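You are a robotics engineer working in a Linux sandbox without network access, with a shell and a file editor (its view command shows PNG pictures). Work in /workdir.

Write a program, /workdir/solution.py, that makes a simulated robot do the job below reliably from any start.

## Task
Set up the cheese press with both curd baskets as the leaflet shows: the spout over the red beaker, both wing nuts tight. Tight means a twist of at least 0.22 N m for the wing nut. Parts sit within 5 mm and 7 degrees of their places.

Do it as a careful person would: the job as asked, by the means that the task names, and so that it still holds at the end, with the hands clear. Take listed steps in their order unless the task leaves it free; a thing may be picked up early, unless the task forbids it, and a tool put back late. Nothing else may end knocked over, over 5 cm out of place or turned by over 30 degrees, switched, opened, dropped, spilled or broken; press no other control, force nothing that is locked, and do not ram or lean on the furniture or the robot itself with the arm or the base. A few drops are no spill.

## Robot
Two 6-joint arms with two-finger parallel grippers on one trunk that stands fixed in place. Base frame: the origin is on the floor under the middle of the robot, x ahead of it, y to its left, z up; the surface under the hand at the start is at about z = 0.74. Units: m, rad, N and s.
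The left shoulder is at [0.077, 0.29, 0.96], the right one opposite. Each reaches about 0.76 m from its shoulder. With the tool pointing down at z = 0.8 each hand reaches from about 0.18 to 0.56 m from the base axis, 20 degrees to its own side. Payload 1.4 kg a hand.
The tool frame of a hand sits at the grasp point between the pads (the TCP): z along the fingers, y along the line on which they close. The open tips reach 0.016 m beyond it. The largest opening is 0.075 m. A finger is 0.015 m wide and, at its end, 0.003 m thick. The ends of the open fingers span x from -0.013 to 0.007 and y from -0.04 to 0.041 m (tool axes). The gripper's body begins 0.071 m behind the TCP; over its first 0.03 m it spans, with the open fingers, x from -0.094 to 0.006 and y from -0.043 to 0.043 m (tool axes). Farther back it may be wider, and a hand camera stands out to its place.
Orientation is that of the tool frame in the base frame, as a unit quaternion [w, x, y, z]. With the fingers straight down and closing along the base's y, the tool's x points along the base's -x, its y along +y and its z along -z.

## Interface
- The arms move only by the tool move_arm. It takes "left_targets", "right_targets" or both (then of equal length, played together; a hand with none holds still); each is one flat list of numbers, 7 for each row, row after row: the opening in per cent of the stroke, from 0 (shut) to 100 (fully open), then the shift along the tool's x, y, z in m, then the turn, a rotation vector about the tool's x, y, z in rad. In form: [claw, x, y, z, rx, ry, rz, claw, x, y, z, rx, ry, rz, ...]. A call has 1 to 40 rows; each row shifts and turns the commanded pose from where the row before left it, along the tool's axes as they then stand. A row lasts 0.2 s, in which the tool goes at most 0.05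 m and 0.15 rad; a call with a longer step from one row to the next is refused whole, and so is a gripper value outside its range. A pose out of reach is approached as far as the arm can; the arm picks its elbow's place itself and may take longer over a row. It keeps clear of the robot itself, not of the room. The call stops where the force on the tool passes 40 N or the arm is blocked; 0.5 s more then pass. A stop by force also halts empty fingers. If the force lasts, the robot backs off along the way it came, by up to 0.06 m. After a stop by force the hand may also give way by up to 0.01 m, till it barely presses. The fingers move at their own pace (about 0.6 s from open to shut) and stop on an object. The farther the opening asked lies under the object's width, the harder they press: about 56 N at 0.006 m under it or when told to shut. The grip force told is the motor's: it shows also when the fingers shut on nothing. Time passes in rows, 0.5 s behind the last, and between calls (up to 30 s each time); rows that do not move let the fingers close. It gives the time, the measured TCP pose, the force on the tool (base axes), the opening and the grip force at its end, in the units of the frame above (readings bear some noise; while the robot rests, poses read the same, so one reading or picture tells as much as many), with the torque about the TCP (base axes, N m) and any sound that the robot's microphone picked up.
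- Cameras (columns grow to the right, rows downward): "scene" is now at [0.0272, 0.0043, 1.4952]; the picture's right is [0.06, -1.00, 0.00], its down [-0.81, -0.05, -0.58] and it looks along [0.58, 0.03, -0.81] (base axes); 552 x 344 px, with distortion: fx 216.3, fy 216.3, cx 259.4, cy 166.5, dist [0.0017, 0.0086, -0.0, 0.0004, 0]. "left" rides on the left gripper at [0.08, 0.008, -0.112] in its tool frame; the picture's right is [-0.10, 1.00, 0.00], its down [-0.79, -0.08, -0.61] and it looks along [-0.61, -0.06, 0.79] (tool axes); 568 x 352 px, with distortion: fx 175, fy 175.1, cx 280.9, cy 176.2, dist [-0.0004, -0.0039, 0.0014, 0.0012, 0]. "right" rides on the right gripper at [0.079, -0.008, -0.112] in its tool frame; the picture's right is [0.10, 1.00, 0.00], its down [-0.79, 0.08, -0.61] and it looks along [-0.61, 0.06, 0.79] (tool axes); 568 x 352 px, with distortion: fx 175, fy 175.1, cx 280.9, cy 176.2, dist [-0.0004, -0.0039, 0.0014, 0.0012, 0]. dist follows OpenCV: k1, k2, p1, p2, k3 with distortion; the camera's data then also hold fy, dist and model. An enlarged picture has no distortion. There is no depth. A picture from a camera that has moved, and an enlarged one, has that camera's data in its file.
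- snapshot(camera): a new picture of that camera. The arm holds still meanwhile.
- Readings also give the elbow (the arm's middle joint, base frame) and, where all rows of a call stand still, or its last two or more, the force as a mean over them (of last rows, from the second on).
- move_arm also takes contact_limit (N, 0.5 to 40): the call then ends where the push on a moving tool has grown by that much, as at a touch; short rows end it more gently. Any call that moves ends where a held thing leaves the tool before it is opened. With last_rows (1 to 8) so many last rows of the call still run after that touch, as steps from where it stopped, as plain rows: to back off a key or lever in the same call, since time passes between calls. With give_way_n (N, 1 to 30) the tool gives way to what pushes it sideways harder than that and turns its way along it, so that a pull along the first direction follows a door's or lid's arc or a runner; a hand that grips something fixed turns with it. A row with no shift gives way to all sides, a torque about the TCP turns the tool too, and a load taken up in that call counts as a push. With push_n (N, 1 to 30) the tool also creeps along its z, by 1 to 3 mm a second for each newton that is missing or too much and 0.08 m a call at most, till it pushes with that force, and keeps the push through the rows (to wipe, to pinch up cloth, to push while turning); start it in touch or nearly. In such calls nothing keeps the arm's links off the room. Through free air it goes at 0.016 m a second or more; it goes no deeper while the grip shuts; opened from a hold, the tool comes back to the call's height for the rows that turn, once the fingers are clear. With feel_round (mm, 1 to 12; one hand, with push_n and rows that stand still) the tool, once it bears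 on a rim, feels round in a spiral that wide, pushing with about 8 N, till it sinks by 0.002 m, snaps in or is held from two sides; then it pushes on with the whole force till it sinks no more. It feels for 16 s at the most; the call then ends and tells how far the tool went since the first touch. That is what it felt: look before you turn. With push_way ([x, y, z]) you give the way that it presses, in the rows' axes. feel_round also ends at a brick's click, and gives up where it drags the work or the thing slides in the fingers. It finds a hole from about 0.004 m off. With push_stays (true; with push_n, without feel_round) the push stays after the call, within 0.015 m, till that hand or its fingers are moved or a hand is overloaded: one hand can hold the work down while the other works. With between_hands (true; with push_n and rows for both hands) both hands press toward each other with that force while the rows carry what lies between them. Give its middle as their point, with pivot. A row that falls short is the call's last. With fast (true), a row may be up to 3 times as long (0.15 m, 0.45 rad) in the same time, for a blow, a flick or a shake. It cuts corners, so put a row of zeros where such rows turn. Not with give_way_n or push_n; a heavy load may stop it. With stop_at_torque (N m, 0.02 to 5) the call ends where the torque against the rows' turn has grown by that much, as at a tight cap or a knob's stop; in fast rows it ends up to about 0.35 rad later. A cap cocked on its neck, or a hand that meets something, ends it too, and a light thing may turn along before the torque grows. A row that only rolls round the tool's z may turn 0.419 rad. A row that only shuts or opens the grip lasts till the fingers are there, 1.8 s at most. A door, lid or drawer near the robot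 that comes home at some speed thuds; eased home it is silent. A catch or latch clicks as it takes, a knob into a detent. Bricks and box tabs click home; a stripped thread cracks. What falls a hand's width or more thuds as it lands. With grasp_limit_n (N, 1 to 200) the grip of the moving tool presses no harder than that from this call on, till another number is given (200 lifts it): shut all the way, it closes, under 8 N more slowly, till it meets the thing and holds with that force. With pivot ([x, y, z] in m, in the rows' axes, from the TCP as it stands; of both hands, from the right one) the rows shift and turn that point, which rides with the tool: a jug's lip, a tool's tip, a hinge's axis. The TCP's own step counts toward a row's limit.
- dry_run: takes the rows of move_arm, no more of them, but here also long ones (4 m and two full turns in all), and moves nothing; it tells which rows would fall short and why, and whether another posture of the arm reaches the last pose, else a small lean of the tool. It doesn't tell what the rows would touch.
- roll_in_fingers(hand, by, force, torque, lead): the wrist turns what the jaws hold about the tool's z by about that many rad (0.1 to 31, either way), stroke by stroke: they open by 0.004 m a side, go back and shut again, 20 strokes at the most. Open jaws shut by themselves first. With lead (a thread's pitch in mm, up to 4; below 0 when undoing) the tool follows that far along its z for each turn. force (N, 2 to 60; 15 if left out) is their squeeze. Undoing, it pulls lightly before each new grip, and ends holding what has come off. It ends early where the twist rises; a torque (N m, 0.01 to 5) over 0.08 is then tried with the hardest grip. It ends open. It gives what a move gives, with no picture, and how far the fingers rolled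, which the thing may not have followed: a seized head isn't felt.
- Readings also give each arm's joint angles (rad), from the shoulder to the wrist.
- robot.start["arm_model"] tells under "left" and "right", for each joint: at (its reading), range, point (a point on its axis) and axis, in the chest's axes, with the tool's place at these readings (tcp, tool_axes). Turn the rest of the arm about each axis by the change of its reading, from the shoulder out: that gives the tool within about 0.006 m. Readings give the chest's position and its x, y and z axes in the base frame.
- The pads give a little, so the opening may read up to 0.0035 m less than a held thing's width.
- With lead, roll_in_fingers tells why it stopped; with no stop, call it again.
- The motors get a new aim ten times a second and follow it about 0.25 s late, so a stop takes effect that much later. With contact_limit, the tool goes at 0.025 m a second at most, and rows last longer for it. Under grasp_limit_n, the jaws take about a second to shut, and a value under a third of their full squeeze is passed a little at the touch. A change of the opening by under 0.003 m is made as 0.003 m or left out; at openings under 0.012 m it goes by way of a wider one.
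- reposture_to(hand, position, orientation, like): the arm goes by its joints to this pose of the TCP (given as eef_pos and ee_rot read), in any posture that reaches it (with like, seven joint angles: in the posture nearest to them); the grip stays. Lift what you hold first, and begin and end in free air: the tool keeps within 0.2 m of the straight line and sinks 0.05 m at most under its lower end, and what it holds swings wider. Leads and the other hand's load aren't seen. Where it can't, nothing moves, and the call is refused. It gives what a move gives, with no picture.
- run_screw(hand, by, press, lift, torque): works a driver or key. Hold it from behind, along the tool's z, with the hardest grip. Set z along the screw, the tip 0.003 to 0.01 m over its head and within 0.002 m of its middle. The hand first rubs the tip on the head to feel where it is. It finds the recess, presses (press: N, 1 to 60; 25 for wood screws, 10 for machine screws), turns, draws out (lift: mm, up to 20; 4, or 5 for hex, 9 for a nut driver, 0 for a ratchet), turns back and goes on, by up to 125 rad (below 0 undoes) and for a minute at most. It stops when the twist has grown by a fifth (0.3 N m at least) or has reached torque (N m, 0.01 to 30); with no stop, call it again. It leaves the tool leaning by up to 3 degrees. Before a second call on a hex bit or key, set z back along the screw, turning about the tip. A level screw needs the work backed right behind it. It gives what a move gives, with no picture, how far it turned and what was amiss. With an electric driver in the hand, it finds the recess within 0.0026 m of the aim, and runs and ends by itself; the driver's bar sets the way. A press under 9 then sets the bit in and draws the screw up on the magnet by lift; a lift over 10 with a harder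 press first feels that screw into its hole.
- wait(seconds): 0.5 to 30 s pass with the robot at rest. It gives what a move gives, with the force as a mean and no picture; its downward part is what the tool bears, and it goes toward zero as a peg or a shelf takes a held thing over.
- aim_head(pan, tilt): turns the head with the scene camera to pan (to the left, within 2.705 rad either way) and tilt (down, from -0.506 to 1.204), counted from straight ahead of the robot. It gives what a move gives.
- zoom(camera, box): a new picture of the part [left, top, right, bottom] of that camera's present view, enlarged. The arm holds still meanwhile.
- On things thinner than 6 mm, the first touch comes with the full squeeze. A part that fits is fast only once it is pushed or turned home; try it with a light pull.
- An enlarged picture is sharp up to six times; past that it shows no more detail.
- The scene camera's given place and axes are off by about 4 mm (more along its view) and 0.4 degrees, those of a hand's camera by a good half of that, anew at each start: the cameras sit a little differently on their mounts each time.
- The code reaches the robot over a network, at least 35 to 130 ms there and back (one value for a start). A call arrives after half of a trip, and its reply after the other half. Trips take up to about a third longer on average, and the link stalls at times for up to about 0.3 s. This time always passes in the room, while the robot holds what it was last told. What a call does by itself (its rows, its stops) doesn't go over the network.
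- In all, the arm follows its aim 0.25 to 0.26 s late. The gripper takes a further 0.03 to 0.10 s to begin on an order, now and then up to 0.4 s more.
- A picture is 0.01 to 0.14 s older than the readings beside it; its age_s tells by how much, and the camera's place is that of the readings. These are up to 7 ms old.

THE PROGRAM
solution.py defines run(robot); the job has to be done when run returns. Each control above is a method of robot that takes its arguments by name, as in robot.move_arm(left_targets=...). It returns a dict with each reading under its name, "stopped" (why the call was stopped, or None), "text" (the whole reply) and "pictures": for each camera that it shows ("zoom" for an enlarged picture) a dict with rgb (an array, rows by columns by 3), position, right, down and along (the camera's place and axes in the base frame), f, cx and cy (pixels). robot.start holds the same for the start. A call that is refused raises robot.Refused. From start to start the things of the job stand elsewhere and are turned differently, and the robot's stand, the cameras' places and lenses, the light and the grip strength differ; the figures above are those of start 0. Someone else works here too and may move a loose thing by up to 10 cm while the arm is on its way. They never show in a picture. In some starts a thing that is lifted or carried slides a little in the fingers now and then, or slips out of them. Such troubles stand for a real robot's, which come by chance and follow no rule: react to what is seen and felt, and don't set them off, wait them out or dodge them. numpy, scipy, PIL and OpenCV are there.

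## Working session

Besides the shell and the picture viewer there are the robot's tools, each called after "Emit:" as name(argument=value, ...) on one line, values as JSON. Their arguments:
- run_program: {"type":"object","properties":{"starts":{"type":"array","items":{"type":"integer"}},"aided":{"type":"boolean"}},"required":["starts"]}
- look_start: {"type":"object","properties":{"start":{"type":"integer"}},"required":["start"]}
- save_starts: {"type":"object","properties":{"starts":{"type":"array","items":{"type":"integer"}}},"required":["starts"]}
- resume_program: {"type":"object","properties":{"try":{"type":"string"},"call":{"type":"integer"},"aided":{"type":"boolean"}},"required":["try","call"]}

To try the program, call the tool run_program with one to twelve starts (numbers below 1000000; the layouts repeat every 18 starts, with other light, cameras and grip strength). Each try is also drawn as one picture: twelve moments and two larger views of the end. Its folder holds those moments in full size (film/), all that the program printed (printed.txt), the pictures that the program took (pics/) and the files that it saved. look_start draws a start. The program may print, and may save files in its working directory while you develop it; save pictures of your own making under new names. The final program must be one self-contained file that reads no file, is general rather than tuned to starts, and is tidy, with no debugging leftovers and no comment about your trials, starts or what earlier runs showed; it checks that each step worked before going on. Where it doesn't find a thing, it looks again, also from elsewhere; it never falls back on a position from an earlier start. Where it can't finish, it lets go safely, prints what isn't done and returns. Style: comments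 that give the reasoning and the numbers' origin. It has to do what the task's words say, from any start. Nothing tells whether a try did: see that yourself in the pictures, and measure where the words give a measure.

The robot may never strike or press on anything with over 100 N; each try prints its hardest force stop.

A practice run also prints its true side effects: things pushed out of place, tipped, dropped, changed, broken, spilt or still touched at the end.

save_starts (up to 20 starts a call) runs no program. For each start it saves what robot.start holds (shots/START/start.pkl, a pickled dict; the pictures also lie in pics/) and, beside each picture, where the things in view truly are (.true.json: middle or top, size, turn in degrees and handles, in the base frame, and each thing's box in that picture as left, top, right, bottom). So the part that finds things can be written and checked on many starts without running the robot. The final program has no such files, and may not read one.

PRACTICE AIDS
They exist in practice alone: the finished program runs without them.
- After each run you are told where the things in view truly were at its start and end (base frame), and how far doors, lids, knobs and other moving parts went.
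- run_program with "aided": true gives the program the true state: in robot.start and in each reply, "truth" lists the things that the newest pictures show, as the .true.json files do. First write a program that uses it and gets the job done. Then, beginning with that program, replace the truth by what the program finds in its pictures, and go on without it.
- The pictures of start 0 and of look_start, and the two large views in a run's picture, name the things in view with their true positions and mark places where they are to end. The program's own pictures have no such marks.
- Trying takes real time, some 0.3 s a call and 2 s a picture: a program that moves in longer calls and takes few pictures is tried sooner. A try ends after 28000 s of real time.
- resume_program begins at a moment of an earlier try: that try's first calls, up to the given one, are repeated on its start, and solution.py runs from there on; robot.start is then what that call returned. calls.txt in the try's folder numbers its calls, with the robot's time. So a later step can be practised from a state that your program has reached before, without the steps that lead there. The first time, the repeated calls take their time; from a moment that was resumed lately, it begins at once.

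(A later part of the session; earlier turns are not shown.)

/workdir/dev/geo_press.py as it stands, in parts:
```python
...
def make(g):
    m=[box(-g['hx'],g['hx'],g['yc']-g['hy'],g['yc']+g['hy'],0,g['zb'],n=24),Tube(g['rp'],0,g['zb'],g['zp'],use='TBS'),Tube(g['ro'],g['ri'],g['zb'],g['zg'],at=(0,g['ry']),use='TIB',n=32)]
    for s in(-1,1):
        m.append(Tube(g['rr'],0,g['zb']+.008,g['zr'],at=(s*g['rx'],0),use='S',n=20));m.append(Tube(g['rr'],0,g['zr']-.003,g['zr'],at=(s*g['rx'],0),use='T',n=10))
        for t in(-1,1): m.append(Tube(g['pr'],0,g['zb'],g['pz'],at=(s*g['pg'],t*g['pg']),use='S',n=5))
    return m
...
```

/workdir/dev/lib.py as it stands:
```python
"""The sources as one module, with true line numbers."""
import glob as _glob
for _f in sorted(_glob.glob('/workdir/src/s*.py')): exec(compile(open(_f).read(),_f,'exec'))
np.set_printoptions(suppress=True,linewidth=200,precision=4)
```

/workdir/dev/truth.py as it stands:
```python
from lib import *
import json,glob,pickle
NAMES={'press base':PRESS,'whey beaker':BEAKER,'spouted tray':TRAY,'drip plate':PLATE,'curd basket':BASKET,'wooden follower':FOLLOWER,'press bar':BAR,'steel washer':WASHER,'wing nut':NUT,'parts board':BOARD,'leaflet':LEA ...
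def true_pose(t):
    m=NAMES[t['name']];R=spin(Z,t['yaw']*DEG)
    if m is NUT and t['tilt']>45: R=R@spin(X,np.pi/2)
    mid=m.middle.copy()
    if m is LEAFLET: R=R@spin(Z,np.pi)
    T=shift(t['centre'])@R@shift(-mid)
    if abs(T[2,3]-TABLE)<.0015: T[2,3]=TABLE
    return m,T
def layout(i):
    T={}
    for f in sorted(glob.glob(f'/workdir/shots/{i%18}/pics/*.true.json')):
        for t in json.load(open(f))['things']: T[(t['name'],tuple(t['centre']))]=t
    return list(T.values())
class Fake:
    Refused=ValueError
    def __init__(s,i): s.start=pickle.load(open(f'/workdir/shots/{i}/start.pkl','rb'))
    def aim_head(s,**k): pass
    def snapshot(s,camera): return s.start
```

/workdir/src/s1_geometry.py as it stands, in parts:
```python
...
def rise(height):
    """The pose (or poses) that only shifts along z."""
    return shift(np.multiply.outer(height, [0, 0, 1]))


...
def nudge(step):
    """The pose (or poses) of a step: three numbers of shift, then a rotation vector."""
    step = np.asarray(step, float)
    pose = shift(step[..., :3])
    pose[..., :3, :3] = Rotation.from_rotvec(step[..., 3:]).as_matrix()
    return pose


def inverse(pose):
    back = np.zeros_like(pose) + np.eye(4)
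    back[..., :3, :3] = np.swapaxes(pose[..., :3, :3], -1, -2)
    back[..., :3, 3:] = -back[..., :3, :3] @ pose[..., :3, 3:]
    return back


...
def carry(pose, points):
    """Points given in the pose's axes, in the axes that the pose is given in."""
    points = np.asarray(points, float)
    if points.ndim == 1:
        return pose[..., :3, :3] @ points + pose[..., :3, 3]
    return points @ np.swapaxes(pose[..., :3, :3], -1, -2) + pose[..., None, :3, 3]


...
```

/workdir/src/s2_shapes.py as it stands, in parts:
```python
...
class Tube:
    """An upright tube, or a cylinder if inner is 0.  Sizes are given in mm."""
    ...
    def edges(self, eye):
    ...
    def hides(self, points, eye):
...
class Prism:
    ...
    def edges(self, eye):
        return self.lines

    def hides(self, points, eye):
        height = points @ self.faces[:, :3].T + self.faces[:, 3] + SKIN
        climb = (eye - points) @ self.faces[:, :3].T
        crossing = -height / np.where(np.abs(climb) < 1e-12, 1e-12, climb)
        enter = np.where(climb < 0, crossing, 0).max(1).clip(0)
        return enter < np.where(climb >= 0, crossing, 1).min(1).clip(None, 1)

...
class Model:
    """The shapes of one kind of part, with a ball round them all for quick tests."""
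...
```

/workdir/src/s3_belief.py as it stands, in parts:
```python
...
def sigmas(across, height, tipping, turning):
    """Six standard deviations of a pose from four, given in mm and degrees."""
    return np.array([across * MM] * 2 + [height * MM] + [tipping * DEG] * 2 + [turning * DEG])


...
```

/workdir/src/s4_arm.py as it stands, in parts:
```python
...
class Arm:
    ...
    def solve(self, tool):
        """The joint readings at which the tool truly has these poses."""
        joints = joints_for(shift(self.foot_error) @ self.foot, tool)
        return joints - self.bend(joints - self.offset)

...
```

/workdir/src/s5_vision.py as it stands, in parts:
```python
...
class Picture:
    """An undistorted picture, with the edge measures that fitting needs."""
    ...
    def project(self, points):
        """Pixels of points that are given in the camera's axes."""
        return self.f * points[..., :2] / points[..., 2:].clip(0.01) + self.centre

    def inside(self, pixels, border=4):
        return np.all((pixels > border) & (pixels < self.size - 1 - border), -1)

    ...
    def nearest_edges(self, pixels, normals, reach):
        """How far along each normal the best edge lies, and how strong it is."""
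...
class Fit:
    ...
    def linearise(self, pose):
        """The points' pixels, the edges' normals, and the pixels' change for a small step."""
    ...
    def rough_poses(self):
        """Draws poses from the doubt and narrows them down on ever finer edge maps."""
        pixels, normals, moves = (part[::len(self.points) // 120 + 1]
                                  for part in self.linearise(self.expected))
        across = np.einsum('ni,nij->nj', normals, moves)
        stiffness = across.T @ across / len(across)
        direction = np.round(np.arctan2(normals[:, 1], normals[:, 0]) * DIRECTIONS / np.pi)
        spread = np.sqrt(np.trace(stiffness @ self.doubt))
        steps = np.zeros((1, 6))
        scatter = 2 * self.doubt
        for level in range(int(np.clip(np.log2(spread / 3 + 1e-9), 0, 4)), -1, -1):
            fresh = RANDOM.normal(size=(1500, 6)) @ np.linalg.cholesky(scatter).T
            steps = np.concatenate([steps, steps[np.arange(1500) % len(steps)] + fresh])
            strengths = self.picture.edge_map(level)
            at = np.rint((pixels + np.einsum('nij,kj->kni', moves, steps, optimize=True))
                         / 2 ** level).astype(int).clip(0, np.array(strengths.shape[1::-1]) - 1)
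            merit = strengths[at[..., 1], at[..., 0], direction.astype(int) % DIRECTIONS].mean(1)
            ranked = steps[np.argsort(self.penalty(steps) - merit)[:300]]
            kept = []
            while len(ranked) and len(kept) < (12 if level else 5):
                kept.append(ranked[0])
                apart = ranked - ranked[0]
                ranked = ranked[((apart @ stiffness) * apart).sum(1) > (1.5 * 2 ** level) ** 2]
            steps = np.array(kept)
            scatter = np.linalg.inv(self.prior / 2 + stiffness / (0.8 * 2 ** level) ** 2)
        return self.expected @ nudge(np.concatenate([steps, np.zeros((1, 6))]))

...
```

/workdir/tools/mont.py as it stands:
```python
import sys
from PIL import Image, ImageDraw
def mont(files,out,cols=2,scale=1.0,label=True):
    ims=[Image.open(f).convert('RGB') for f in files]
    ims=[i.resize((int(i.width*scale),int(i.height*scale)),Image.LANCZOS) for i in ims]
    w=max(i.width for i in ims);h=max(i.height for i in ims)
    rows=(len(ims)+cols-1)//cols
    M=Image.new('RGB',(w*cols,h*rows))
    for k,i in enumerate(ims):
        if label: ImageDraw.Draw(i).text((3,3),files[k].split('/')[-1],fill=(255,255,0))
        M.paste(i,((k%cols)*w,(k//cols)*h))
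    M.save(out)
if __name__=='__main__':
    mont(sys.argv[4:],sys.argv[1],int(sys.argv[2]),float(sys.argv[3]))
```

```bash
cd /workdir; python3 -c "
import json,glob
d=json.load(open(glob.glob('shots/1/pics/*scene.true.json')[0]))
for t in d['things']: print({k:v for k,v in t.items() if k!='box'})
print([k for k in d])
"; ls runs/013_start1; ls runs/013_start1/fits | wc -l; grep -n "fit .* press" runs/011_start1/log.txt | cut -c1-150 | head -20; cat dev/vis0.py | sed -n 60,129p
```

```text
{'name': 'press base', 'centre': [0.451, 0.06, 0.851], 'size': [0.224, 0.188, 0.223], 'yaw': -175.0, 'tilt': 0, 'foot_top_z': [0.74, 0.963]}
{'name': 'whey beaker', 'centre': [0.286, 0.012, 0.756], 'size': [0.044, 0.044, 0.032], 'yaw': -163.0, 'tilt': 0, 'foot_top_z': [0.74, 0.772]}
{'name': 'spouted tray', 'centre': [0.298, -0.145, 0.749], 'size': [0.11, 0.131, 0.018], 'yaw': -156.0, 'tilt': 0, 'foot_top_z': [0.74, 0.758]}
{'name': 'drip plate', 'centre': [0.519, -0.15, 0.752], 'size': [0.11, 0.11, 0.025], 'yaw': -104.0, 'tilt': 0, 'foot_top_z': [0.74, 0.765]}
{'name': 'curd basket', 'centre': [0.287, 0.241, 0.766], 'size': [0.096, 0.096, 0.052], 'yaw': 110.0, 'tilt': 0, 'foot_top_z': [0.74, 0.792]}
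{'name': 'wooden follower', 'centre': [0.28, 0.418, 0.756], 'size': [0.085, 0.085, 0.032], 'yaw': -92.0, 'tilt': 0, 'foot_top_z': [0.74, 0.772]}
{'name': 'curd basket', 'centre': [0.487, 0.249, 0.766], 'size': [0.096, 0.096, 0.052], 'yaw': 9.0, 'tilt': 0, 'foot_top_z': [0.74, 0.792]}
{'name': 'wooden follower', 'centre': [0.559, 0.427, 0.756], 'size': [0.085, 0.085, 0.032], 'yaw': -32.0, 'tilt': 0, 'foot_top_z': [0.74, 0.772]}
{'name': 'press bar', 'centre': [0.548, -0.377, 0.749], 'size': [0.216, 0.034, 0.018], 'yaw': -176.0, 'tilt': 0, 'foot_top_z': [0.74, 0.758]}
{'name': 'steel washer', 'centre': [0.36, -0.291, 0.757], 'size': [0.024, 0.024, 0.002], 'yaw': -93.0, 'tilt': 0, 'foot_top_z': [0.756, 0.758]}
{'name': 'steel washer', 'centre': [0.407, -0.293, 0.757], 'size': [0.024, 0.024, 0.002], 'yaw': -93.0, 'tilt': 0, 'foot_top_z': [0.756, 0.758]}
{'name': 'wing nut', 'centre': [0.492, -0.257, 0.748], 'size': [0.044, 0.017, 0.023], 'yaw': -90.0, 'tilt': 90, 'foot_top_z': [0.74, 0.757]}
{'name': 'wing nut', 'centre': [0.312, -0.288, 0.759], 'size': [0.044, 0.017, 0.023], 'yaw': -93.0, 'tilt': 0, 'foot_top_z': [0.748, 0.771]}
{'name': 'parts board', 'centre': [0.335, -0.289, 0.748], 'size': [0.044, 0.19, 0.016], 'yaw': -93.0, 'tilt': 0, 'foot_top_z': [0.74, 0.756]}
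['time_s', 'things']
calls.txt
film
film.png
fits
log.txt
part1.pkl
part2.pkl
part3.pkl
part4.pkl
part5.pkl
part6.pkl
part7.pkl
pics
printed.txt
solution.py
168
    if not hasattr(cam,'im'): cam.im=cv2.GaussianBlur(cam.rgb.astype(np.float32),(0,0),.7)
    return cam.im
def normals(cam,W,T):
    uv=cam.proj(W);t=cam.proj(W+T*1e-4)-uv;t/=np.linalg.norm(t,axis=1)[:,None]+1e-12
    return uv,np.stack([-t[:,1],t[:,0]],1)
def profile(cam,uv,n,L):
    im=prep(cam);s=np.arange(-L-1,L+1.01,.5);t=np.stack([n[:,1],-n[:,0]],1);P=0
    for k in(-1.5,0,1.5):
        g=(uv[:,None]+s[None,:,None]*n[:,None]+k*t[:,None]).astype(np.float32)
        P=P+cv2.remap(im,g[...,0],g[...,1],cv2.INTER_LINEAR,borderMode=cv2.BORDER_REPLICATE)/3
    return s[1:-1],np.linalg.norm(P[:,2:]-P[:,:-2],axis=2)
def match(cam,uv,n,L):
    s,G=profile(cam,uv,n,L)
    pk=(G[:,1:-1]>=G[:,:-2])&(G[:,1:-1]>G[:,2:])&(G[:,1:-1]>4)
    sc=np.where(pk,np.minimum(G[:,1:-1],25)**.7*np.exp(-.5*(s[1:-1]/(L*.5))**2),0)
    k=sc.argmax(1);i=np.arange(len(k));a,b,c=G[i,k],G[i,k+1],G[i,k+2]
    return s[k+1]+.25*(a-c)/np.minimum(a-2*b+c,-1e-6),np.where(sc[i,k]>0,np.minimum(b,25)/25,0)
def fitpose(model,p,R,cam,Ls=(20,14,10,7,5,4,3,2,2),sig=(.02,.02,.02,.1,.1,.1),others=()):
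    p0,R0=p,R;P=np.diag(1/np.array(sig)**2)
    for L in Ls:
        W,T=samples(model,p,R,cam);ok=visible(W,cam,[(model,p,R),*others]);W=W[ok];T=T[ok]
        uv,n=normals(cam,W,T);e,w0=match(cam,uv,n,L)
        J=np.stack([((cam.proj(W+d*1e-5)-uv)*n).sum(1)/1e-5 for d in np.eye(3)],1);J=np.hstack([J,np.cross(W-p,J)])
        x=np.zeros(6);x0=np.r_[p-p0,logr(R@R0.T)]
        for it in range(6):
            r=e-J@x;w=w0/(1+(r/(max(.4,L*.2)))**2)**1.5
            x=np.linalg.solve(J.T@(J*w[:,None])+P,J.T@(w*e)-P@x0)
        p=p+x[:3];R=rv(x[3:])@R
    return p,R,float(((np.abs(r)<.8)&(w0>0)).mean())
def draw(cam,bodies,scale=2,gamma=1):
    im=cv2.resize(cam.rgb,None,fx=scale,fy=scale,interpolation=cv2.INTER_CUBIC)
    for b in bodies:
        W,T=samples(*b,cam);W=W[visible(W,cam,bodies)]
        for u in cam.proj(W): cv2.circle(im,tuple(((u+.5)*scale*16-8).astype(int)),16,(0,255,0),-1,cv2.LINE_AA,4)
    return im
def save(name,ims,cols=2):
    h=max(i.shape[0] for i in ims);w=max(i.shape[1] for i in ims);M=np.zeros((h*((len(ims)+cols-1)//cols),w*cols,3),np.uint8)
    for k,i in enumerate(ims): M[k//cols*h:k//cols*h+i.shape[0],k%cols*w:k%cols*w+i.shape[1]]=i
    cv2.imwrite('/workdir/view/'+name+'.png',M[...,::-1])
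def fitgeom(make,g,free,views,rounds=(4,3,2,2)):
    """views: list of [cam,p,R]; refines poses and the named sizes together"""
    for L in rounds:
        rows=[];rhs=[];Wt=[];nv=len(views);model=make(g)
        for k,(cam,p,R) in enumerate(views):
            W,T=samples(model,p,R,cam);ok=visible(W,cam,[(model,p,R)]);uv,n=normals(cam,W[ok],T[ok]);e,w=match(cam,uv,n,L)
            J=np.zeros((ok.sum(),6*nv+len(free)))
            Jp=np.stack([((cam.proj(W[ok]+d*1e-5)-uv)*n).sum(1)/1e-5 for d in np.eye(3)],1);J[:,6*k:6*k+6]=np.hstack([Jp,np.cross(W[ok]-p,Jp)])
            for j,nm in enumerate(free):
                W2,_=samples(make({**g,nm:g[nm]+1e-5}),p,R,cam);J[:,6*nv+j]=((cam.proj(W2[ok])-uv)*n).sum(1)/1e-5
            rows.append(J);rhs.append(e);Wt.append(w)
        J=np.vstack(rows);e=np.concatenate(rhs);w0=np.concatenate(Wt);x=np.zeros(J.shape[1])
        P=np.diag(1/np.r_[np.tile([.01]*3+[.05]*3,nv),[.002]*len(free)]**2)
        for it in range(8):
            r=e-J@x;w=w0/(1+(r/max(.4,L*.2))**2)**1.5;x=np.linalg.solve(J.T@(J*w[:,None])+P,J.T@(w*e))
        for k,v in enumerate(views): v[1]=v[1]+x[6*k:6*k+3];v[2]=rv(x[6*k+3:6*k+6])@v[2]
        for j,nm in enumerate(free): g[nm]+=x[6*nv+j]
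        print(L,round(float(((np.abs(r)<.8)&(w0>0)).mean()),3),{k:round(float(g[k])*1000,2) for k in free})
    return g
def coarse(model,p,R,cam,rng=60,blur=3,angs=(-.06,-.03,0,.03,.06)):
    im=cv2.GaussianBlur(cam.rgb.astype(np.float32),(0,0),blur);gx=cv2.Sobel(im,-1,1,0)/8;gy=cv2.Sobel(im,-1,0,1)/8
    best=(-1,);d=(p-cam.p);D=np.linalg.norm(d);d/=D
    sh=np.stack(np.meshgrid(*[np.arange(-rng,rng+1,3.)]*2),-1).reshape(-1,2)
    for a in angs:
        R1=rv(d*a)@R;W,T=samples(model,p,R1,cam);ok=visible(W,cam,[(model,p,R1)]);uv,n=normals(cam,W[ok][::2],T[ok][::2])
        g=(uv[None]+sh[:,None]).astype(np.float32)
        G=cv2.remap(gx,g[...,0],g[...,1],0)*n[None,:,:1]+cv2.remap(gy,g[...,0],g[...,1],0)*n[None,:,1:]
        sc=np.minimum(np.linalg.norm(G,axis=2),12).mean(1);k=sc.argmax()
        if sc[k]>best[0]: best=(sc[k],R1,sh[k])
    u=cam.proj(p);a=cam.ray(u);b=cam.ray(u+best[2]);a/=np.linalg.norm(a);b/=np.linalg.norm(b);Q=rv(np.cross(a,b))
    return cam.p+Q@(p-cam.p),Q@best[1]grep: runs/011_start1/log.txt: No such file or directory
```

```bash
cd /workdir; ls runs/011_start1 runs/011_start1/fits | head -50; grep "  fit" runs/013_start1/log.txt | awk '{print $6,$7,$8,$9,$10,$11}' | tr '\n' ';' | cut -c1-3500
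```

```text
runs/011_start1:
cal.pkl
calls.txt
film
film.png
fits
pics
printed.txt
solution.py

runs/011_start1/fits:
001.jpg
001_1.pkl
002.jpg
002_1.pkl
003.jpg
003_1.pkl
004.jpg
004_1.pkl
005.jpg
005_1.pkl
006.jpg
006_1.pkl
007.jpg
007_1.pkl
008.jpg
008_1.pkl
009.jpg
009_1.pkl
010.jpg
010_1.pkl
011.jpg
011_1.pkl
012.jpg
012_1.pkl
013.jpg
013_1.pkl
014.jpg
014_1.pkl
015.jpg
015_1.pkl
016.jpg
016_1.pkl
1 left beaker n=105 sc=0.84 d=[-3.3;2 left beaker n=105 sc=0.87 d=[-0.8;3 left beaker n=91 sc=0.88 d=[-1.5;4 left beaker n=92 sc=0.86 d=[;4 left press n=44 sc=0.68 d=[1.;5 scene beaker n=62 sc=0.85 d=[;5 scene press n=291 sc=0.74 d=[-0.6;6 left beaker n=86 sc=0.87 d=[;6 left press n=32 sc=0.67 d=[-0.2;7 scene beaker n=62 sc=0.85 d=[;7 scene press n=292 sc=0.74 d=[-0.3;8 left beaker n=97 sc=0.90 d=[-0.1;9 scene beaker n=76 sc=0.82 d=[-0.1;10 right tray n=203 sc=0.70 d=[-4.1;11 right tray n=197 sc=0.68 d=[-0.;12 right tray n=179 sc=0.61 d=[;13 right tray n=177 sc=0.61 d=[0.1;13 right press n=164 sc=0.82 d=[-1.5;14 scene tray n=58 sc=0.72 d=[0.1;14 scene press n=270 sc=0.64 d=[-0.2;15 right tray n=176 sc=0.66 d=[;15 right press n=139 sc=0.79 d=[-0.;16 scene tray n=62 sc=0.71 d=[-0.;16 scene press n=257 sc=0.67 d=[-0.1;17 right tray n=200 sc=0.64 d=[-0.6;18 scene tray n=117 sc=0.59 d=[-0.6;19 left basket n=188 sc=0.55 d=[-1.4;20 left basket n=183 sc=0.61 d=[-0.4;21 left basket n=152 sc=0.64 d=[;22 left basket n=145 sc=0.62 d=[;22 left tray n=71 sc=0.76 d=[;22 left press n=118 sc=0.82 d=[-0.8;23 scene basket n=86 sc=0.71 d=[;23 scene tray n=145 sc=0.64 d=[;23 scene press n=236 sc=0.64 d=[-0.1;24 left basket n=145 sc=0.61 d=[;24 left tray n=70 sc=0.79 d=[-0.1;24 left press n=106 sc=0.79 d=[-0.2;25 scene basket n=85 sc=0.68 d=[;25 scene tray n=135 sc=0.67 d=[-0.;25 scene press n=242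 sc=0.63 d=[-0.1;26 left basket n=166 sc=0.59 d=[;27 scene basket n=95 sc=0.56 d=[0.3;28 left follower n=159 sc=0.61 d=[-1.2;29 left follower n=156 sc=0.53 d=[-0.4;30 left follower n=123 sc=0.55 d=[-0.8;31 left follower n=122 sc=0.53 d=[-0.1;31 left basket n=102 sc=0.58 d=[-0.1;31 left press n=104 sc=0.80 d=[-0.2;32 scene follower n=109 sc=0.53 d=[0.2;32 scene basket n=115 sc=0.64 d=[-0.1;32 scene press n=241 sc=0.64 d=[-0.;33 left follower n=123 sc=0.56 d=[-0.1;33 left basket n=101 sc=0.60 d=[-0.1;33 left press n=76 sc=0.81 d=[-0.1;34 scene follower n=108 sc=0.62 d=[0.1;34 scene basket n=116 sc=0.63 d=[-0.;34 scene press n=242 sc=0.66 d=[-0.1;35 left follower n=113 sc=0.60 d=[0.1;36 scene follower n=75 sc=0.46 d=[-1.2;37 right drip plate n=172 sc=0.71;38 right drip plate n=166 sc=0.71;39 right drip plate n=146 sc=0.58;40 right drip plate n=140 sc=0.61;40 right follower not in view;40 right press n=76 sc=0.68 d=[1.3;41 scene drip plate n=139 sc=0.73;41 scene follower not in view;41 scene press n=231 sc=0.66 d=[-0.;42 right drip plate n=140 sc=0.64;42 right follower not in view;42 right press n=51 sc=0.65 d=[-0.3;43 scene drip plate n=139 sc=0.76;43 scene follower not in view;43 scene press n=238 sc=0.68 d=[-0.;44 right drip plate n=174 sc=0.71;45 scene drip plate n=175 sc=0.74;46 left basket n=194 sc=0.58 d=[-0.5;47 left basket n=186 sc=0.60 d=[-0.1;48 left basket n=160 sc=0.51 d=[1.7;49 left basket n=156 sc=0.52 d=[0.1;49 left drip plate n=83 sc=0.83;49 left press n=44 sc=0.80 d=[-0.1;50 scene basket n=118 sc=0.62 d=[;50 scene drip plate n=88 sc=0.76;50 scene press n=184 sc=0.68 d=[-0.;51 left basket n=156 sc=0.55 d=[-0.;51 left drip plate n=81 sc=0.81;51 left press n=46 sc=0.75 d=[-0.1;52 scene basket n=118 sc=0.63 d=[;52 scene drip plate n=78 sc=0.77;52 scene press n=205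 sc=0.67 d=[-0.;53 left basket n=183 sc=0.51 d=[-0.4;54 scene basket n=126 sc=0.61 d=[-0.5;55 left follower n=152 sc=0.55 d=[-1.;56 left follower n=150 sc=0.55 d=[-0.2;57 left follower n=124 sc=0.52 d=[;58 left follower n=125 sc=0.48 d=[;58 left basket n=105 sc=0.60 d=[-0.5;58 left press not in vi
```

```bash
cd /workdir; rm -f view/*; python3 tools/mont.py view/a1.png 3 1 runs/011_start1/fits/00{2,5,9}.jpg runs/013_start1/fits/0{13,17,20,29,38,26}.jpg; python3 -c "
import cv2;print(cv2.imread('/workdir/view/a1.png').shape)"
```

```text
(1053, 1704, 3)
```

View /workdir/view/a1.png

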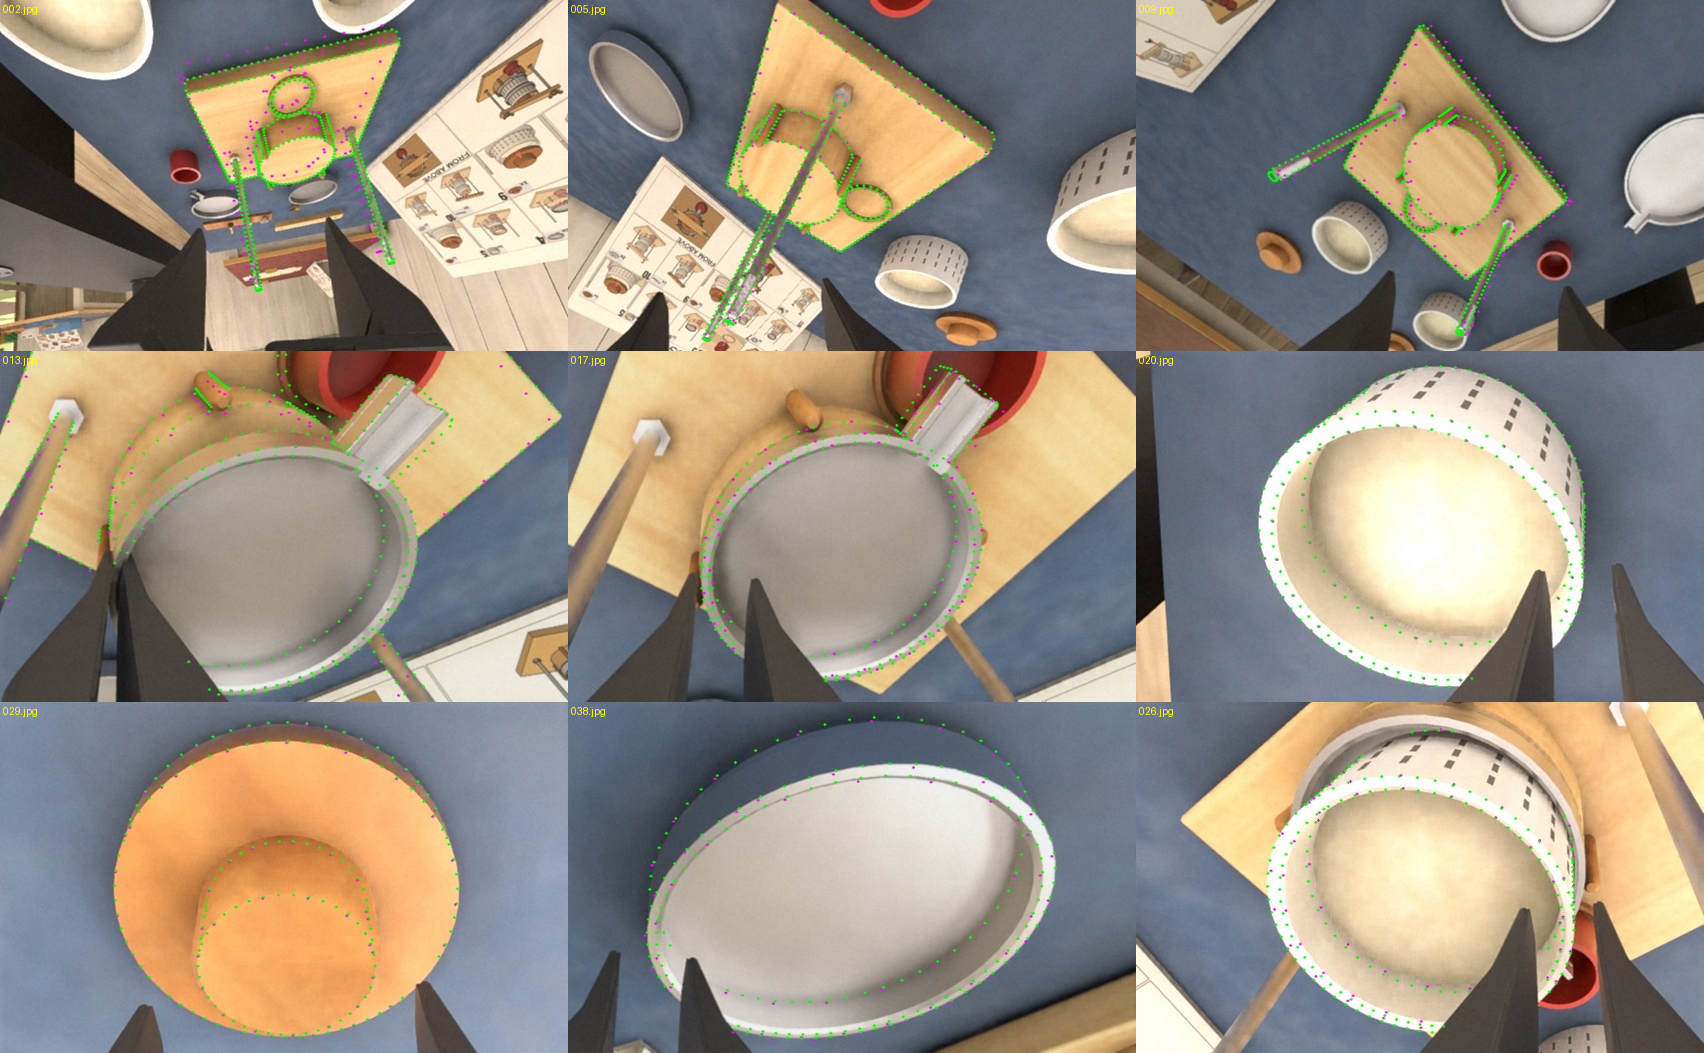

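```bash
cd /workdir; cat > dev/geo2.py <<'E'
"""Joint refit of part sizes from logged fits."""
from truth import *
from scipy.spatial import cKDTree
def load(pattern,model,cams=('left','right'),minscore=.45):
    V=[]
    for p in pattern.split():
      for f in sorted(glob.glob(p)):
        d=pickle.load(open(f,'rb'))
        if d['model']==model and d['cam'] in cams and d['score']>minscore:
            d['pic']=Picture(None,cv2.imdecode(d['png'],1),d['f'],d['centre']);d['name']=f
            d['vis']=cKDTree(d['pic'].project(carry(d['pose'],d['outline'][0])));V.append(d)
    return V
def raw(model,eye):
    e=[x for s in model.shapes for x in s.edges(eye)]
    return np.concatenate([x[0] for x in e]),np.concatenate([x[1] for x in e]),np.repeat(np.arange(len(e)),[len(x[0]) for x in e])
def lin(v,P,T):
    f=Fit.__new__(Fit);f.picture=v['pic'];f.points=P;f.tangents=T
    return f.linearise(v['pose'])
def refit(make,g,free,V,rounds=(8,6,5,4,3,3,3),near=14,verbose=True):
    for L in rounds:
        m=make(g);ms=[make({**g,k:g[k]+1e-3}) for k in free];A=[];out=[]
        for v in V:
            eye=inverse(v['pose'])[:3,3];P,T,E=raw(m,eye);ok=~m.hides(P,eye)
            uv=v['pic'].project(carry(v['pose'],P));ok&=v['pic'].inside(uv)&(v['vis'].query(uv)[0]<near)
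            uv,n,mv=lin(v,P[ok],T[ok]);e,w=v['pic'].nearest_edges(uv,n,L)
            Jg=np.stack([((v['pic'].project(carry(v['pose'],raw(m2,eye)[0][ok]))-uv)*n).sum(1)/1e-3 for m2 in ms],1)
            A.append((np.einsum('ni,nij->nj',n,mv),Jg,e,w,E[ok]));v['uv']=uv
        xg=np.zeros(len(free));xs=[np.zeros(6)]*len(V)
        for it in range(8):
            H=np.eye(len(free))/4;b=np.zeros(len(free));keep=[]
            for (Jp,Jg,e,w,_),x in zip(A,xs):
                r=e-Jp@x-Jg@xg;ww=w/(1+(r/max(.6,L*.25))**2)**1.5
                Hi=np.linalg.inv((Jp.T*ww)@Jp+np.diag(1/sigmas(5,5,3,3)**2));C=(Jp.T*ww)@Jg;bp=(Jp.T*ww)@e
                H+=(Jg.T*ww)@Jg-C.T@Hi@C;b+=(Jg.T*ww)@e-C.T@Hi@bp;keep.append((Hi,C,bp))
            xg=np.linalg.solve(H,b);xs=[Hi@(bp-C@xg) for Hi,C,bp in keep]
        for v,x in zip(V,xs): v['pose']=v['pose']@nudge(x)
        for k,x in zip(free,xg): g[k]+=x
        R=np.concatenate([e-Jp@x-Jg@xg for (Jp,Jg,e,w,_),x in zip(A,xs)]);W=np.concatenate([a[3] for a in A])
    print(len(V),'views score %.3f'%np.mean(W*np.exp(-.5*(R/.8)**2)),{k:round(float(g[k]),2) for k in free})
    if verbose:
        E=np.concatenate([a[4] for a in A])
        print('  edges',' '.join(f'{k}:{(E==k).sum()}/{np.mean((W*np.exp(-.5*(R/.8)**2))[E==k]):.2f}' for k in np.unique(E) if (E==k).sum()>8))
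    return g
def sheet(V,name,cols=3,scale=1):
    ims=[]
    for v in V:
        im=cv2.resize(v['pic'].rgb,(568*scale,352*scale),interpolation=cv2.INTER_CUBIC);k=np.array([568,352])*scale/v['pic'].size
        for u in v['uv']: cv2.circle(im,tuple((((u+.5)*k-.5)*16).astype(int)),12,(0,255,0),-1,cv2.LINE_AA,4)
        ims.append(im)
    ims+=[ims[0]*0]*(-len(ims)%cols)
    cv2.imwrite(f'/workdir/view/{name}.png',np.vstack([np.hstack(ims[i:i+cols]) for i in range(0,len(ims),cols)])[...,::-1])
E
cat > dev/t6.py <<'E'
from geo2 import *
R='/workdir/runs/011_start1/fits/*.pkl /workdir/runs/013_start1/fits/*.pkl'
S=[]
V=load(R,'basket')
g=refit(lambda g:Model('b',[Tube(48,g['ri'],0,g['h'],count=64),Tube(g['rc'],0,0,g['c'],shows='top')]),dict(ri=44.5,h=52,rc=44.3,c=28),['ri','c','h','rc'],V,near=25);S+=V[:1]+V[7:8]
V=load(R,'follower')
g=refit(lambda g:Model('b',[Tube(42.5,0,0,g['t'],shows='top foot',count=64),Tube(g['rk'],0,g['t'],g['h'],count=40)]),dict(t=10,rk=20.3,h=32),['t','rk','h'],V);S+=V[1:2]
V=load(R,'drip plate')
g=refit(lambda g:Model('b',[Tube(55,g['ri'],g['lo'],25,shows='top mouth foot',count=64),Tube(g['rf'],0,7,g['fl'],shows='top')]),dict(ri=52.3,lo=7,rf=52.3,fl=11),['ri','lo','fl','rf'],V,near=25);S+=V[1:2]+V[-1:]
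V=load(R,'tray')
g=refit(lambda g:Model('b',[Tube(55,g['ri'],g['lo'],18,shows='top mouth foot',count=64),Tube(g['rf'],0,0,g['fl'],shows='top'),box(-g['w'],g['w'],g['y'],-54,g['s0'],g['s1'],spacing=2.501)]),dict(ri=52.3,lo=0,rf=52.3,fl=4,w=9,y=-76,s0=1,s1=11),['ri','lo','fl','rf','w','y','s0','s1'],V,near=25);S+=V[1:2]+V[5:6]
V=load(R,'beaker')
g=refit(lambda g:Model('b',[Tube(22,g['ri'],0,g['h'],count=36),Tube(g['ri'],0,0,g['fl'],shows='top')]),dict(ri=19,h=32,fl=2),['ri','h','fl'],V,near=25);S+=V[1:2]
sheet(S,'g1')
E
cd dev; python3 t6.py
```

```text
16 views score 0.612 {'ri': 44.33, 'c': 26.47, 'h': 50.61, 'rc': 43.93}
  edges 0:814/0.73 1:813/0.29 2:309/0.89 3:181/0.80 4:192/0.90 5:324/0.58
12 views score 0.740 {'t': 8.92, 'rk': 20.44, 'h': 29.87}
  edges 0:602/0.89 1:266/0.92 2:463/0.80 3:238/0.25 4:46/0.30 5:58/0.32
8 views score 0.771 {'ri': 52.41, 'lo': 8.53, 'fl': 10.73, 'rf': 51.16}
  edges 0:413/0.90 1:419/0.80 2:178/0.84 3:180/0.34
8 views score 0.742 {'ri': 52.39, 'lo': 1.62, 'fl': 5.46, 'rf': 52.41, 'w': 9.0, 'y': -75.98, 's0': 3.15, 's1': 11.59}
  edges 0:391/0.85 1:406/0.80 2:150/0.59 3:187/0.50 5:42/0.42 7:48/0.86 8:48/0.97 9:18/0.67 12:18/0.43 14:48/0.94
9 views score 0.900 {'ri': 18.89, 'h': 30.97, 'fl': 3.16}
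  edges 0:321/0.94 1:321/0.94 2:144/0.85 3:63/0.78 4:63/0.89 5:61/0.77
```

View /workdir/view/g1.png

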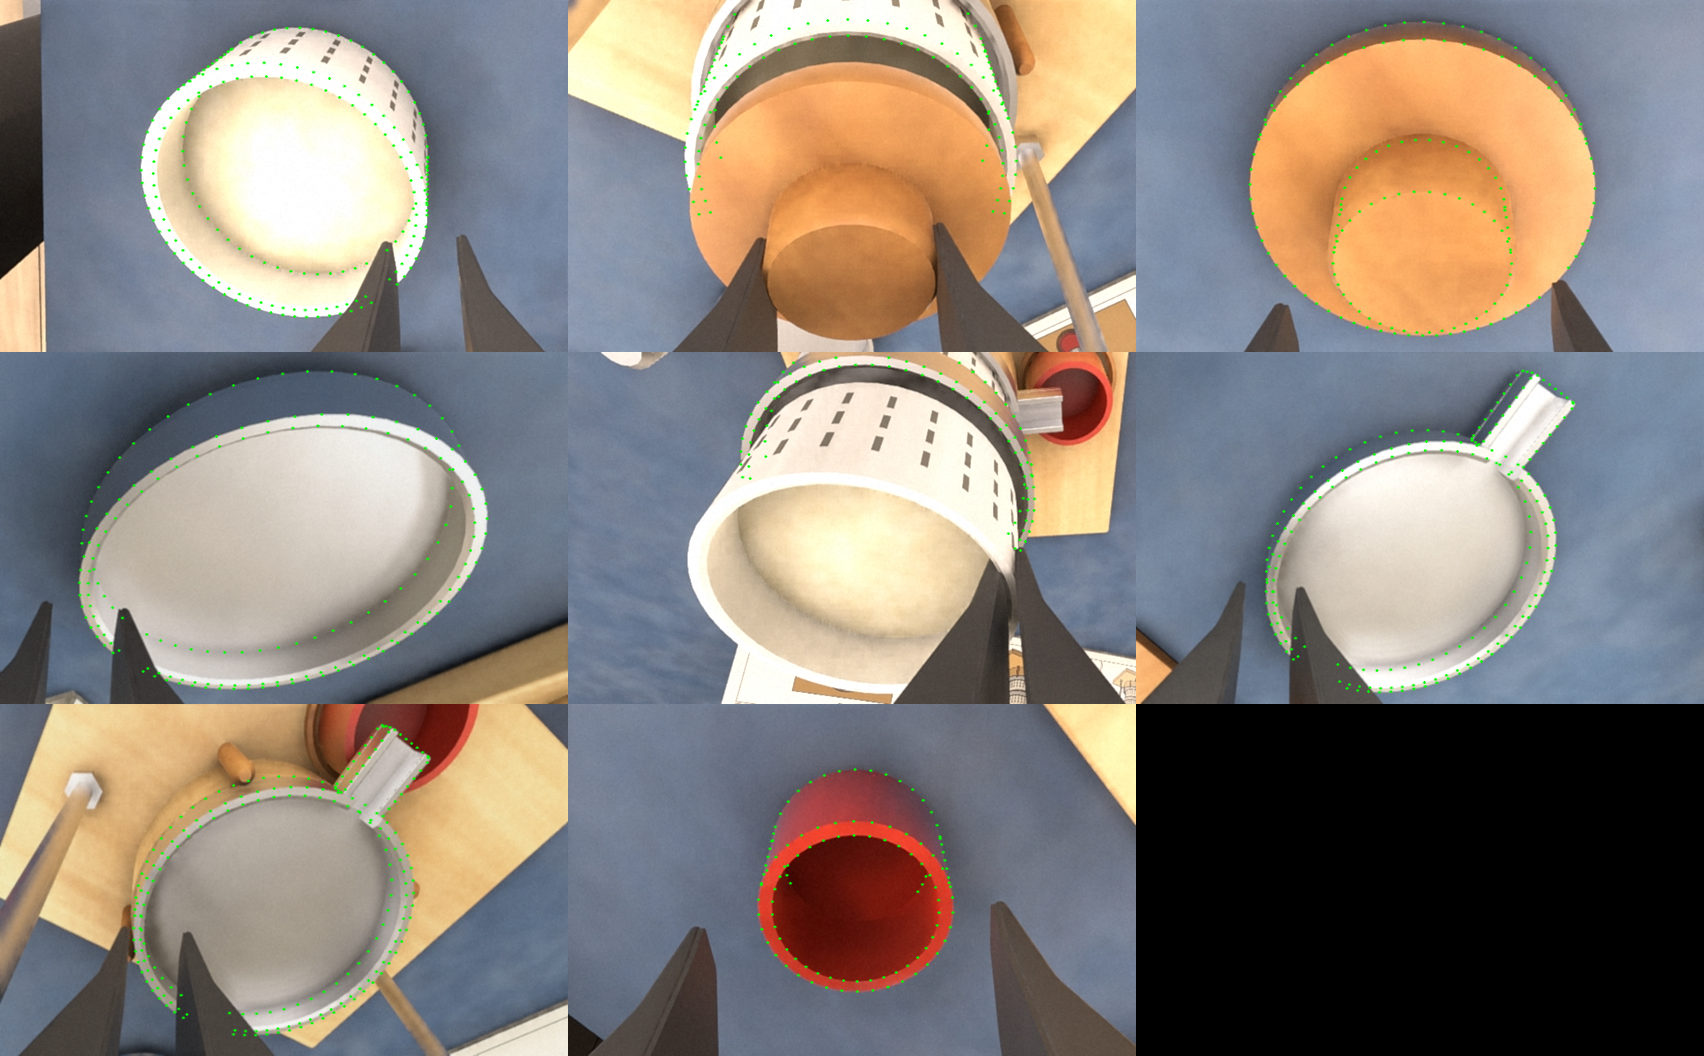

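```bash
cd /workdir/dev; cat > t7.py <<'E'
from geo2 import *
R='/workdir/runs/011_start1/fits/*.pkl /workdir/runs/013_start1/fits/*.pkl'
for fs in (.97,1,1.03):
  print('f scale',fs)
  def L(m,**k):
    V=load(R,m,**k)
    for v in V: v['pic'].f*=fs;v['pose'][2,3]*=fs
    return V
  g=refit(lambda g:Model('b',[Tube(22,g['ri'],0,g['h'],count=36)]),dict(ri=19,h=32,fl=2),['ri','h'],L('beaker'),near=25,verbose=False)
  g=refit(lambda g:Model('b',[Tube(42.5,0,0,g['t'],shows='top foot',count=64),Tube(g['rk'],0,g['t'],g['h'],count=40)]),dict(t=10,rk=20.3,h=32),['t','rk','h'],L('follower'),verbose=False)
  g=refit(lambda g:Model('b',[Tube(48,g['ri'],0,g['h'],count=64),Tube(g['rc'],0,0,g['c'],shows='top')]),dict(ri=44.5,h=52,rc=44.3,c=28),['ri','c','h','rc'],L('basket'),near=25,verbose=False)
E
python3 t7.py
python3 - <<'E'
from geo2 import *
V=load('/workdir/runs/013_start1/fits/00[12]_*.pkl /workdir/runs/013_start1/fits/02[09]_*.pkl','beaker')+load('/workdir/runs/013_start1/fits/029_*.pkl','follower')+load('/workdir/runs/013_start1/fits/047_*.pkl','basket')+load('/workdir/runs/013_start1/fits/020_*.pkl','basket')
ims=[cv2.resize((255*(v['pic'].rgb/255.)**2.5).astype(np.uint8) if v['model']=='basket' else v['pic'].rgb,(852,528),interpolation=cv2.INTER_CUBIC) for v in V[1:5]]
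cv2.imwrite('/workdir/view/g2.png',np.vstack([np.hstack(ims[:2]),np.hstack(ims[2:])])[...,::-1])
E
```

```text
f scale 0.97
9 views score 0.900 {'ri': 18.89, 'h': 31.02}
12 views score 0.738 {'t': 8.91, 'rk': 20.48, 'h': 29.58}
16 views score 0.617 {'ri': 45.28, 'c': 27.34, 'h': 51.28, 'rc': 43.93}
f scale 1
9 views score 0.910 {'ri': 18.89, 'h': 30.98}
12 views score 0.740 {'t': 8.92, 'rk': 20.44, 'h': 29.87}
16 views score 0.612 {'ri': 44.33, 'c': 26.47, 'h': 50.61, 'rc': 43.93}
f scale 1.03
9 views score 0.908 {'ri': 18.89, 'h': 30.94}
12 views score 0.739 {'t': 8.92, 'rk': 20.4, 'h': 30.13}
16 views score 0.601 {'ri': 43.74, 'c': 25.44, 'h': 49.86, 'rc': 44.06}
```

View /workdir/view/g2.png

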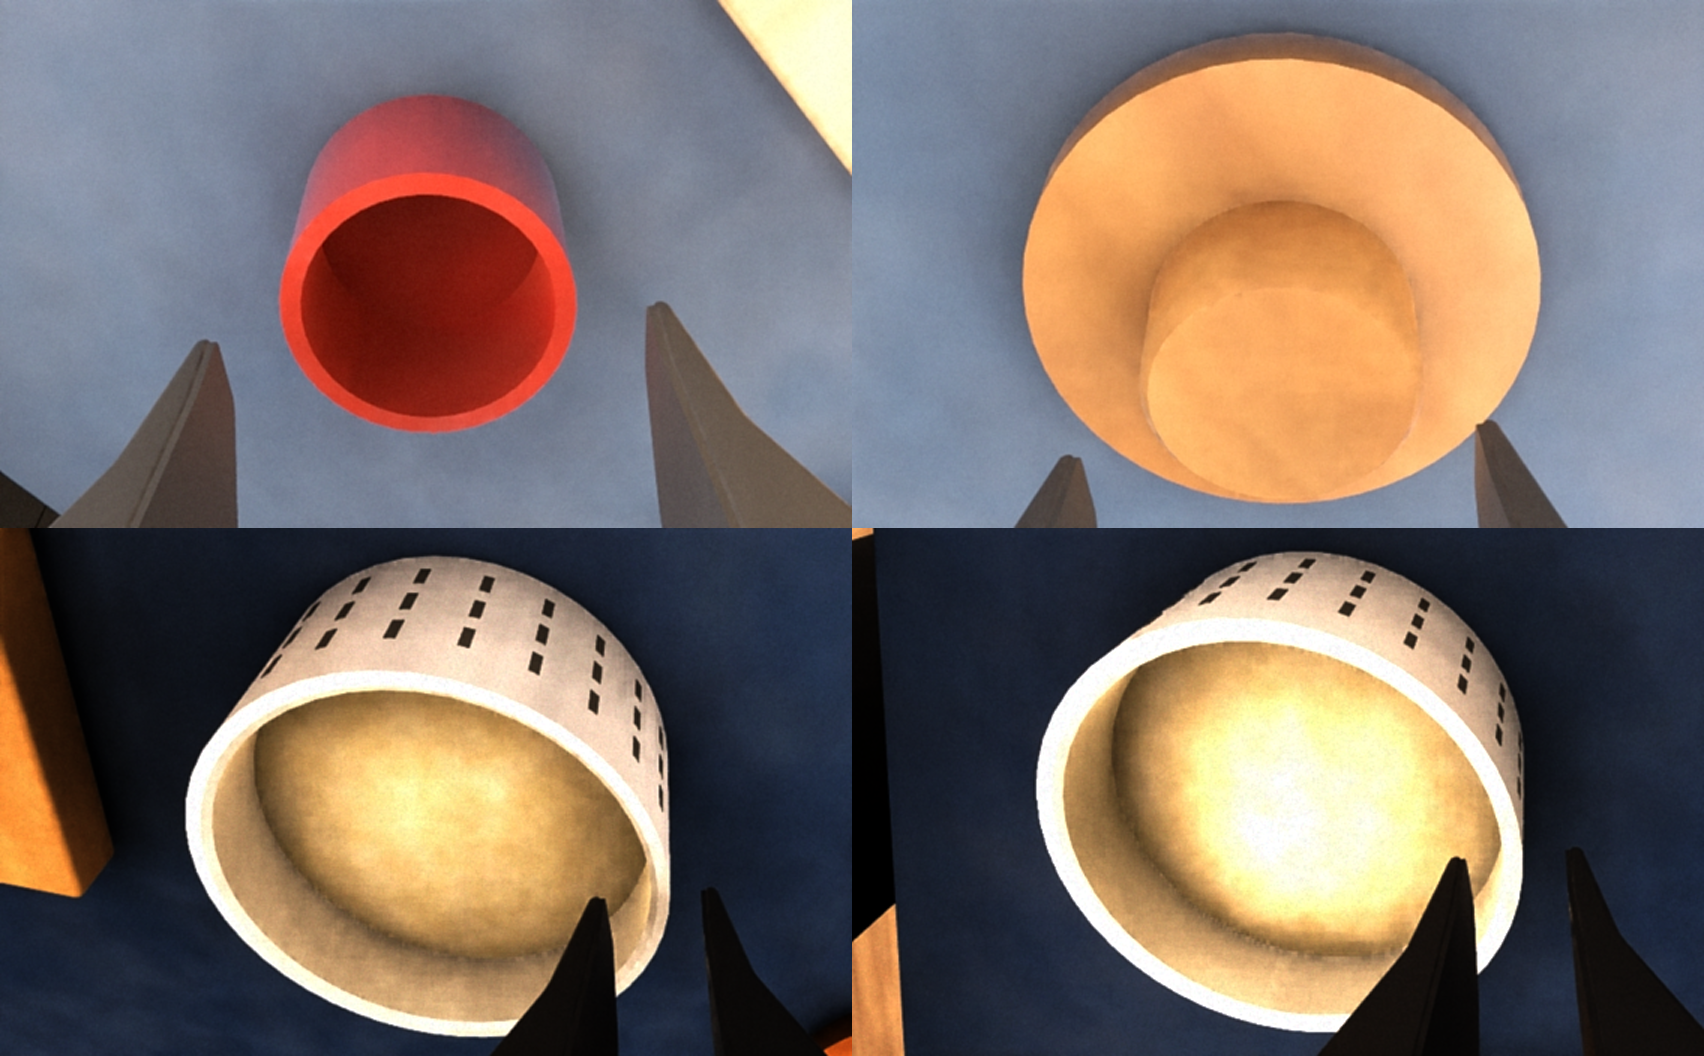

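```bash
cd /workdir/dev; cat > t7.py <<'E'
from geo2 import *
R='/workdir/runs/011_start1/fits/*.pkl /workdir/runs/013_start1/fits/*.pkl'
L=lambda m,**k:load(R,m,**k)
S=[]
V=L('beaker');g=refit(lambda g:Model('b',[Tube(22,g['ri'],g['lo'],32,count=36)]),dict(ri=19,lo=1),['ri','lo'],V,near=25)
V=L('follower');g=refit(lambda g:Model('b',[Tube(42.5,0,g['lo'],g['t'],shows='top foot',count=64),Tube(g['rk'],0,g['t'],g['h'],count=40,shows='top foot'),Tube(g['rt'],0,g['h'],32,count=40,shows='top')]),dict(lo=1,t=10,rk=21,h=30.5,rt=19.5),['lo','t','rk','h','rt'],V,rounds=(5,4,3,3,3));S+=V[1:2]+V[4:5]+V[8:9]
V=L('basket');g=refit(lambda g:Model('b',[Tube(g['ro'],g['rm'],g['z'],52,count=64,shows='top mouth'),Tube(48,g['ri'],g['lo'],g['z'],count=64,shows='mouth foot sides'),Tube(g['rc'],0,0,g['c'],shows='top')]),dict(ro=47.9,rm=45.5,z=50.5,ri=44,lo=1,rc=44,c=28),['ro','rm','z','ri','lo','c','rc'],V,near=25,rounds=(5,4,3,3,3));S+=V[1:2]+V[4:5]+V[8:9]
V=L('press',cams=('left','right','scene'))
V=[v for v in V if len(v['outline'][0])>130][:24]
def press(g): return Model('p',[box(-112,112,g['y0'],g['y0']+188,g['lo'],22,spacing=7.01),Tube(g['rp'],0,22,g['hp']),Tube(g['ro'],g['ri'],22,g['hr'],at=(0,g['ry']),shows='top mouth',count=24),*[Tube(g['pr'],0,22,61,at=(x*g['px'],y*g['px']),shows='sides') for x in(-1,1) for y in(-1,1)],*[Tube(g['rr'],0,30,221,at=(x*g['rx'],0),shows='sides') for x in(-1,1)],*[Tube(g['rt'],0,221,g['top'],at=(x*g['rx'],0),shows='top',count=12) for x in(-1,1)]])
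for v in V: v['pose']=v['pose']@rise(-.004)
g=dict(y0=-118,lo=4,rp=56,hp=58,ro=27,ri=23.6,hr=26,ry=-83,pr=4,px=42.6,rr=3.8,rx=88,rt=3,top=223)
g=refit(press,g,list(g),V,rounds=(5,4,3,3,3));S+=V[3:4]+V[8:9]+V[14:15]
sheet(S,'g1')
E
python3 t7.py
```

```text
9 views score 0.908 {'ri': 18.89, 'lo': 1.02}
  edges 0:321/0.94 1:321/0.94 2:144/0.85 3:63/0.78 4:63/0.87
12 views score 0.772 {'lo': 2.13, 't': 11.05, 'rk': 21.93, 'h': 30.51, 'rt': 20.43}
  edges 0:602/0.90 1:267/0.91 2:429/0.46 3:237/0.75 4:463/0.82
16 views score 0.682 {'ro': 48.04, 'rm': 45.34, 'z': 50.37, 'ri': 43.84, 'lo': 1.4, 'c': 27.93, 'rc': 43.91}
  edges 0:813/0.73 1:817/0.37 2:815/0.82 3:309/0.89 4:182/0.80 5:192/0.91 6:322/0.59
24 views score 0.790 {'y0': -117.99, 'lo': 4.13, 'rp': 56.04, 'hp': 57.88, 'ro': 26.91, 'ri': 23.01, 'hr': 24.15, 'ry': -82.63, 'pr': 3.8, 'px': 42.75, 'rr': 3.79, 'rx': 88.13, 'rt': 2.91, 'top': 222.88}
  edges 0:93/0.95 1:608/0.97 3:205/0.89 4:335/0.95 5:20/0.79 6:124/0.96 7:545/0.97 8:20/0.75 10:396/0.95 12:877/0.84 13:423/0.66 14:185/0.80 15:160/0.71 16:408/0.58 17:425/0.60 18:64/0.88 19:50/0.74 20:56/0.77 21:64/0.88 22:200/0.66 23:187/0.72 24:176/0.61 25:195/0.72 26:476/0.80 27:472/0.76 28:668/0.74 29:659/0.76 30:156/0.56 31:252/0.75
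```

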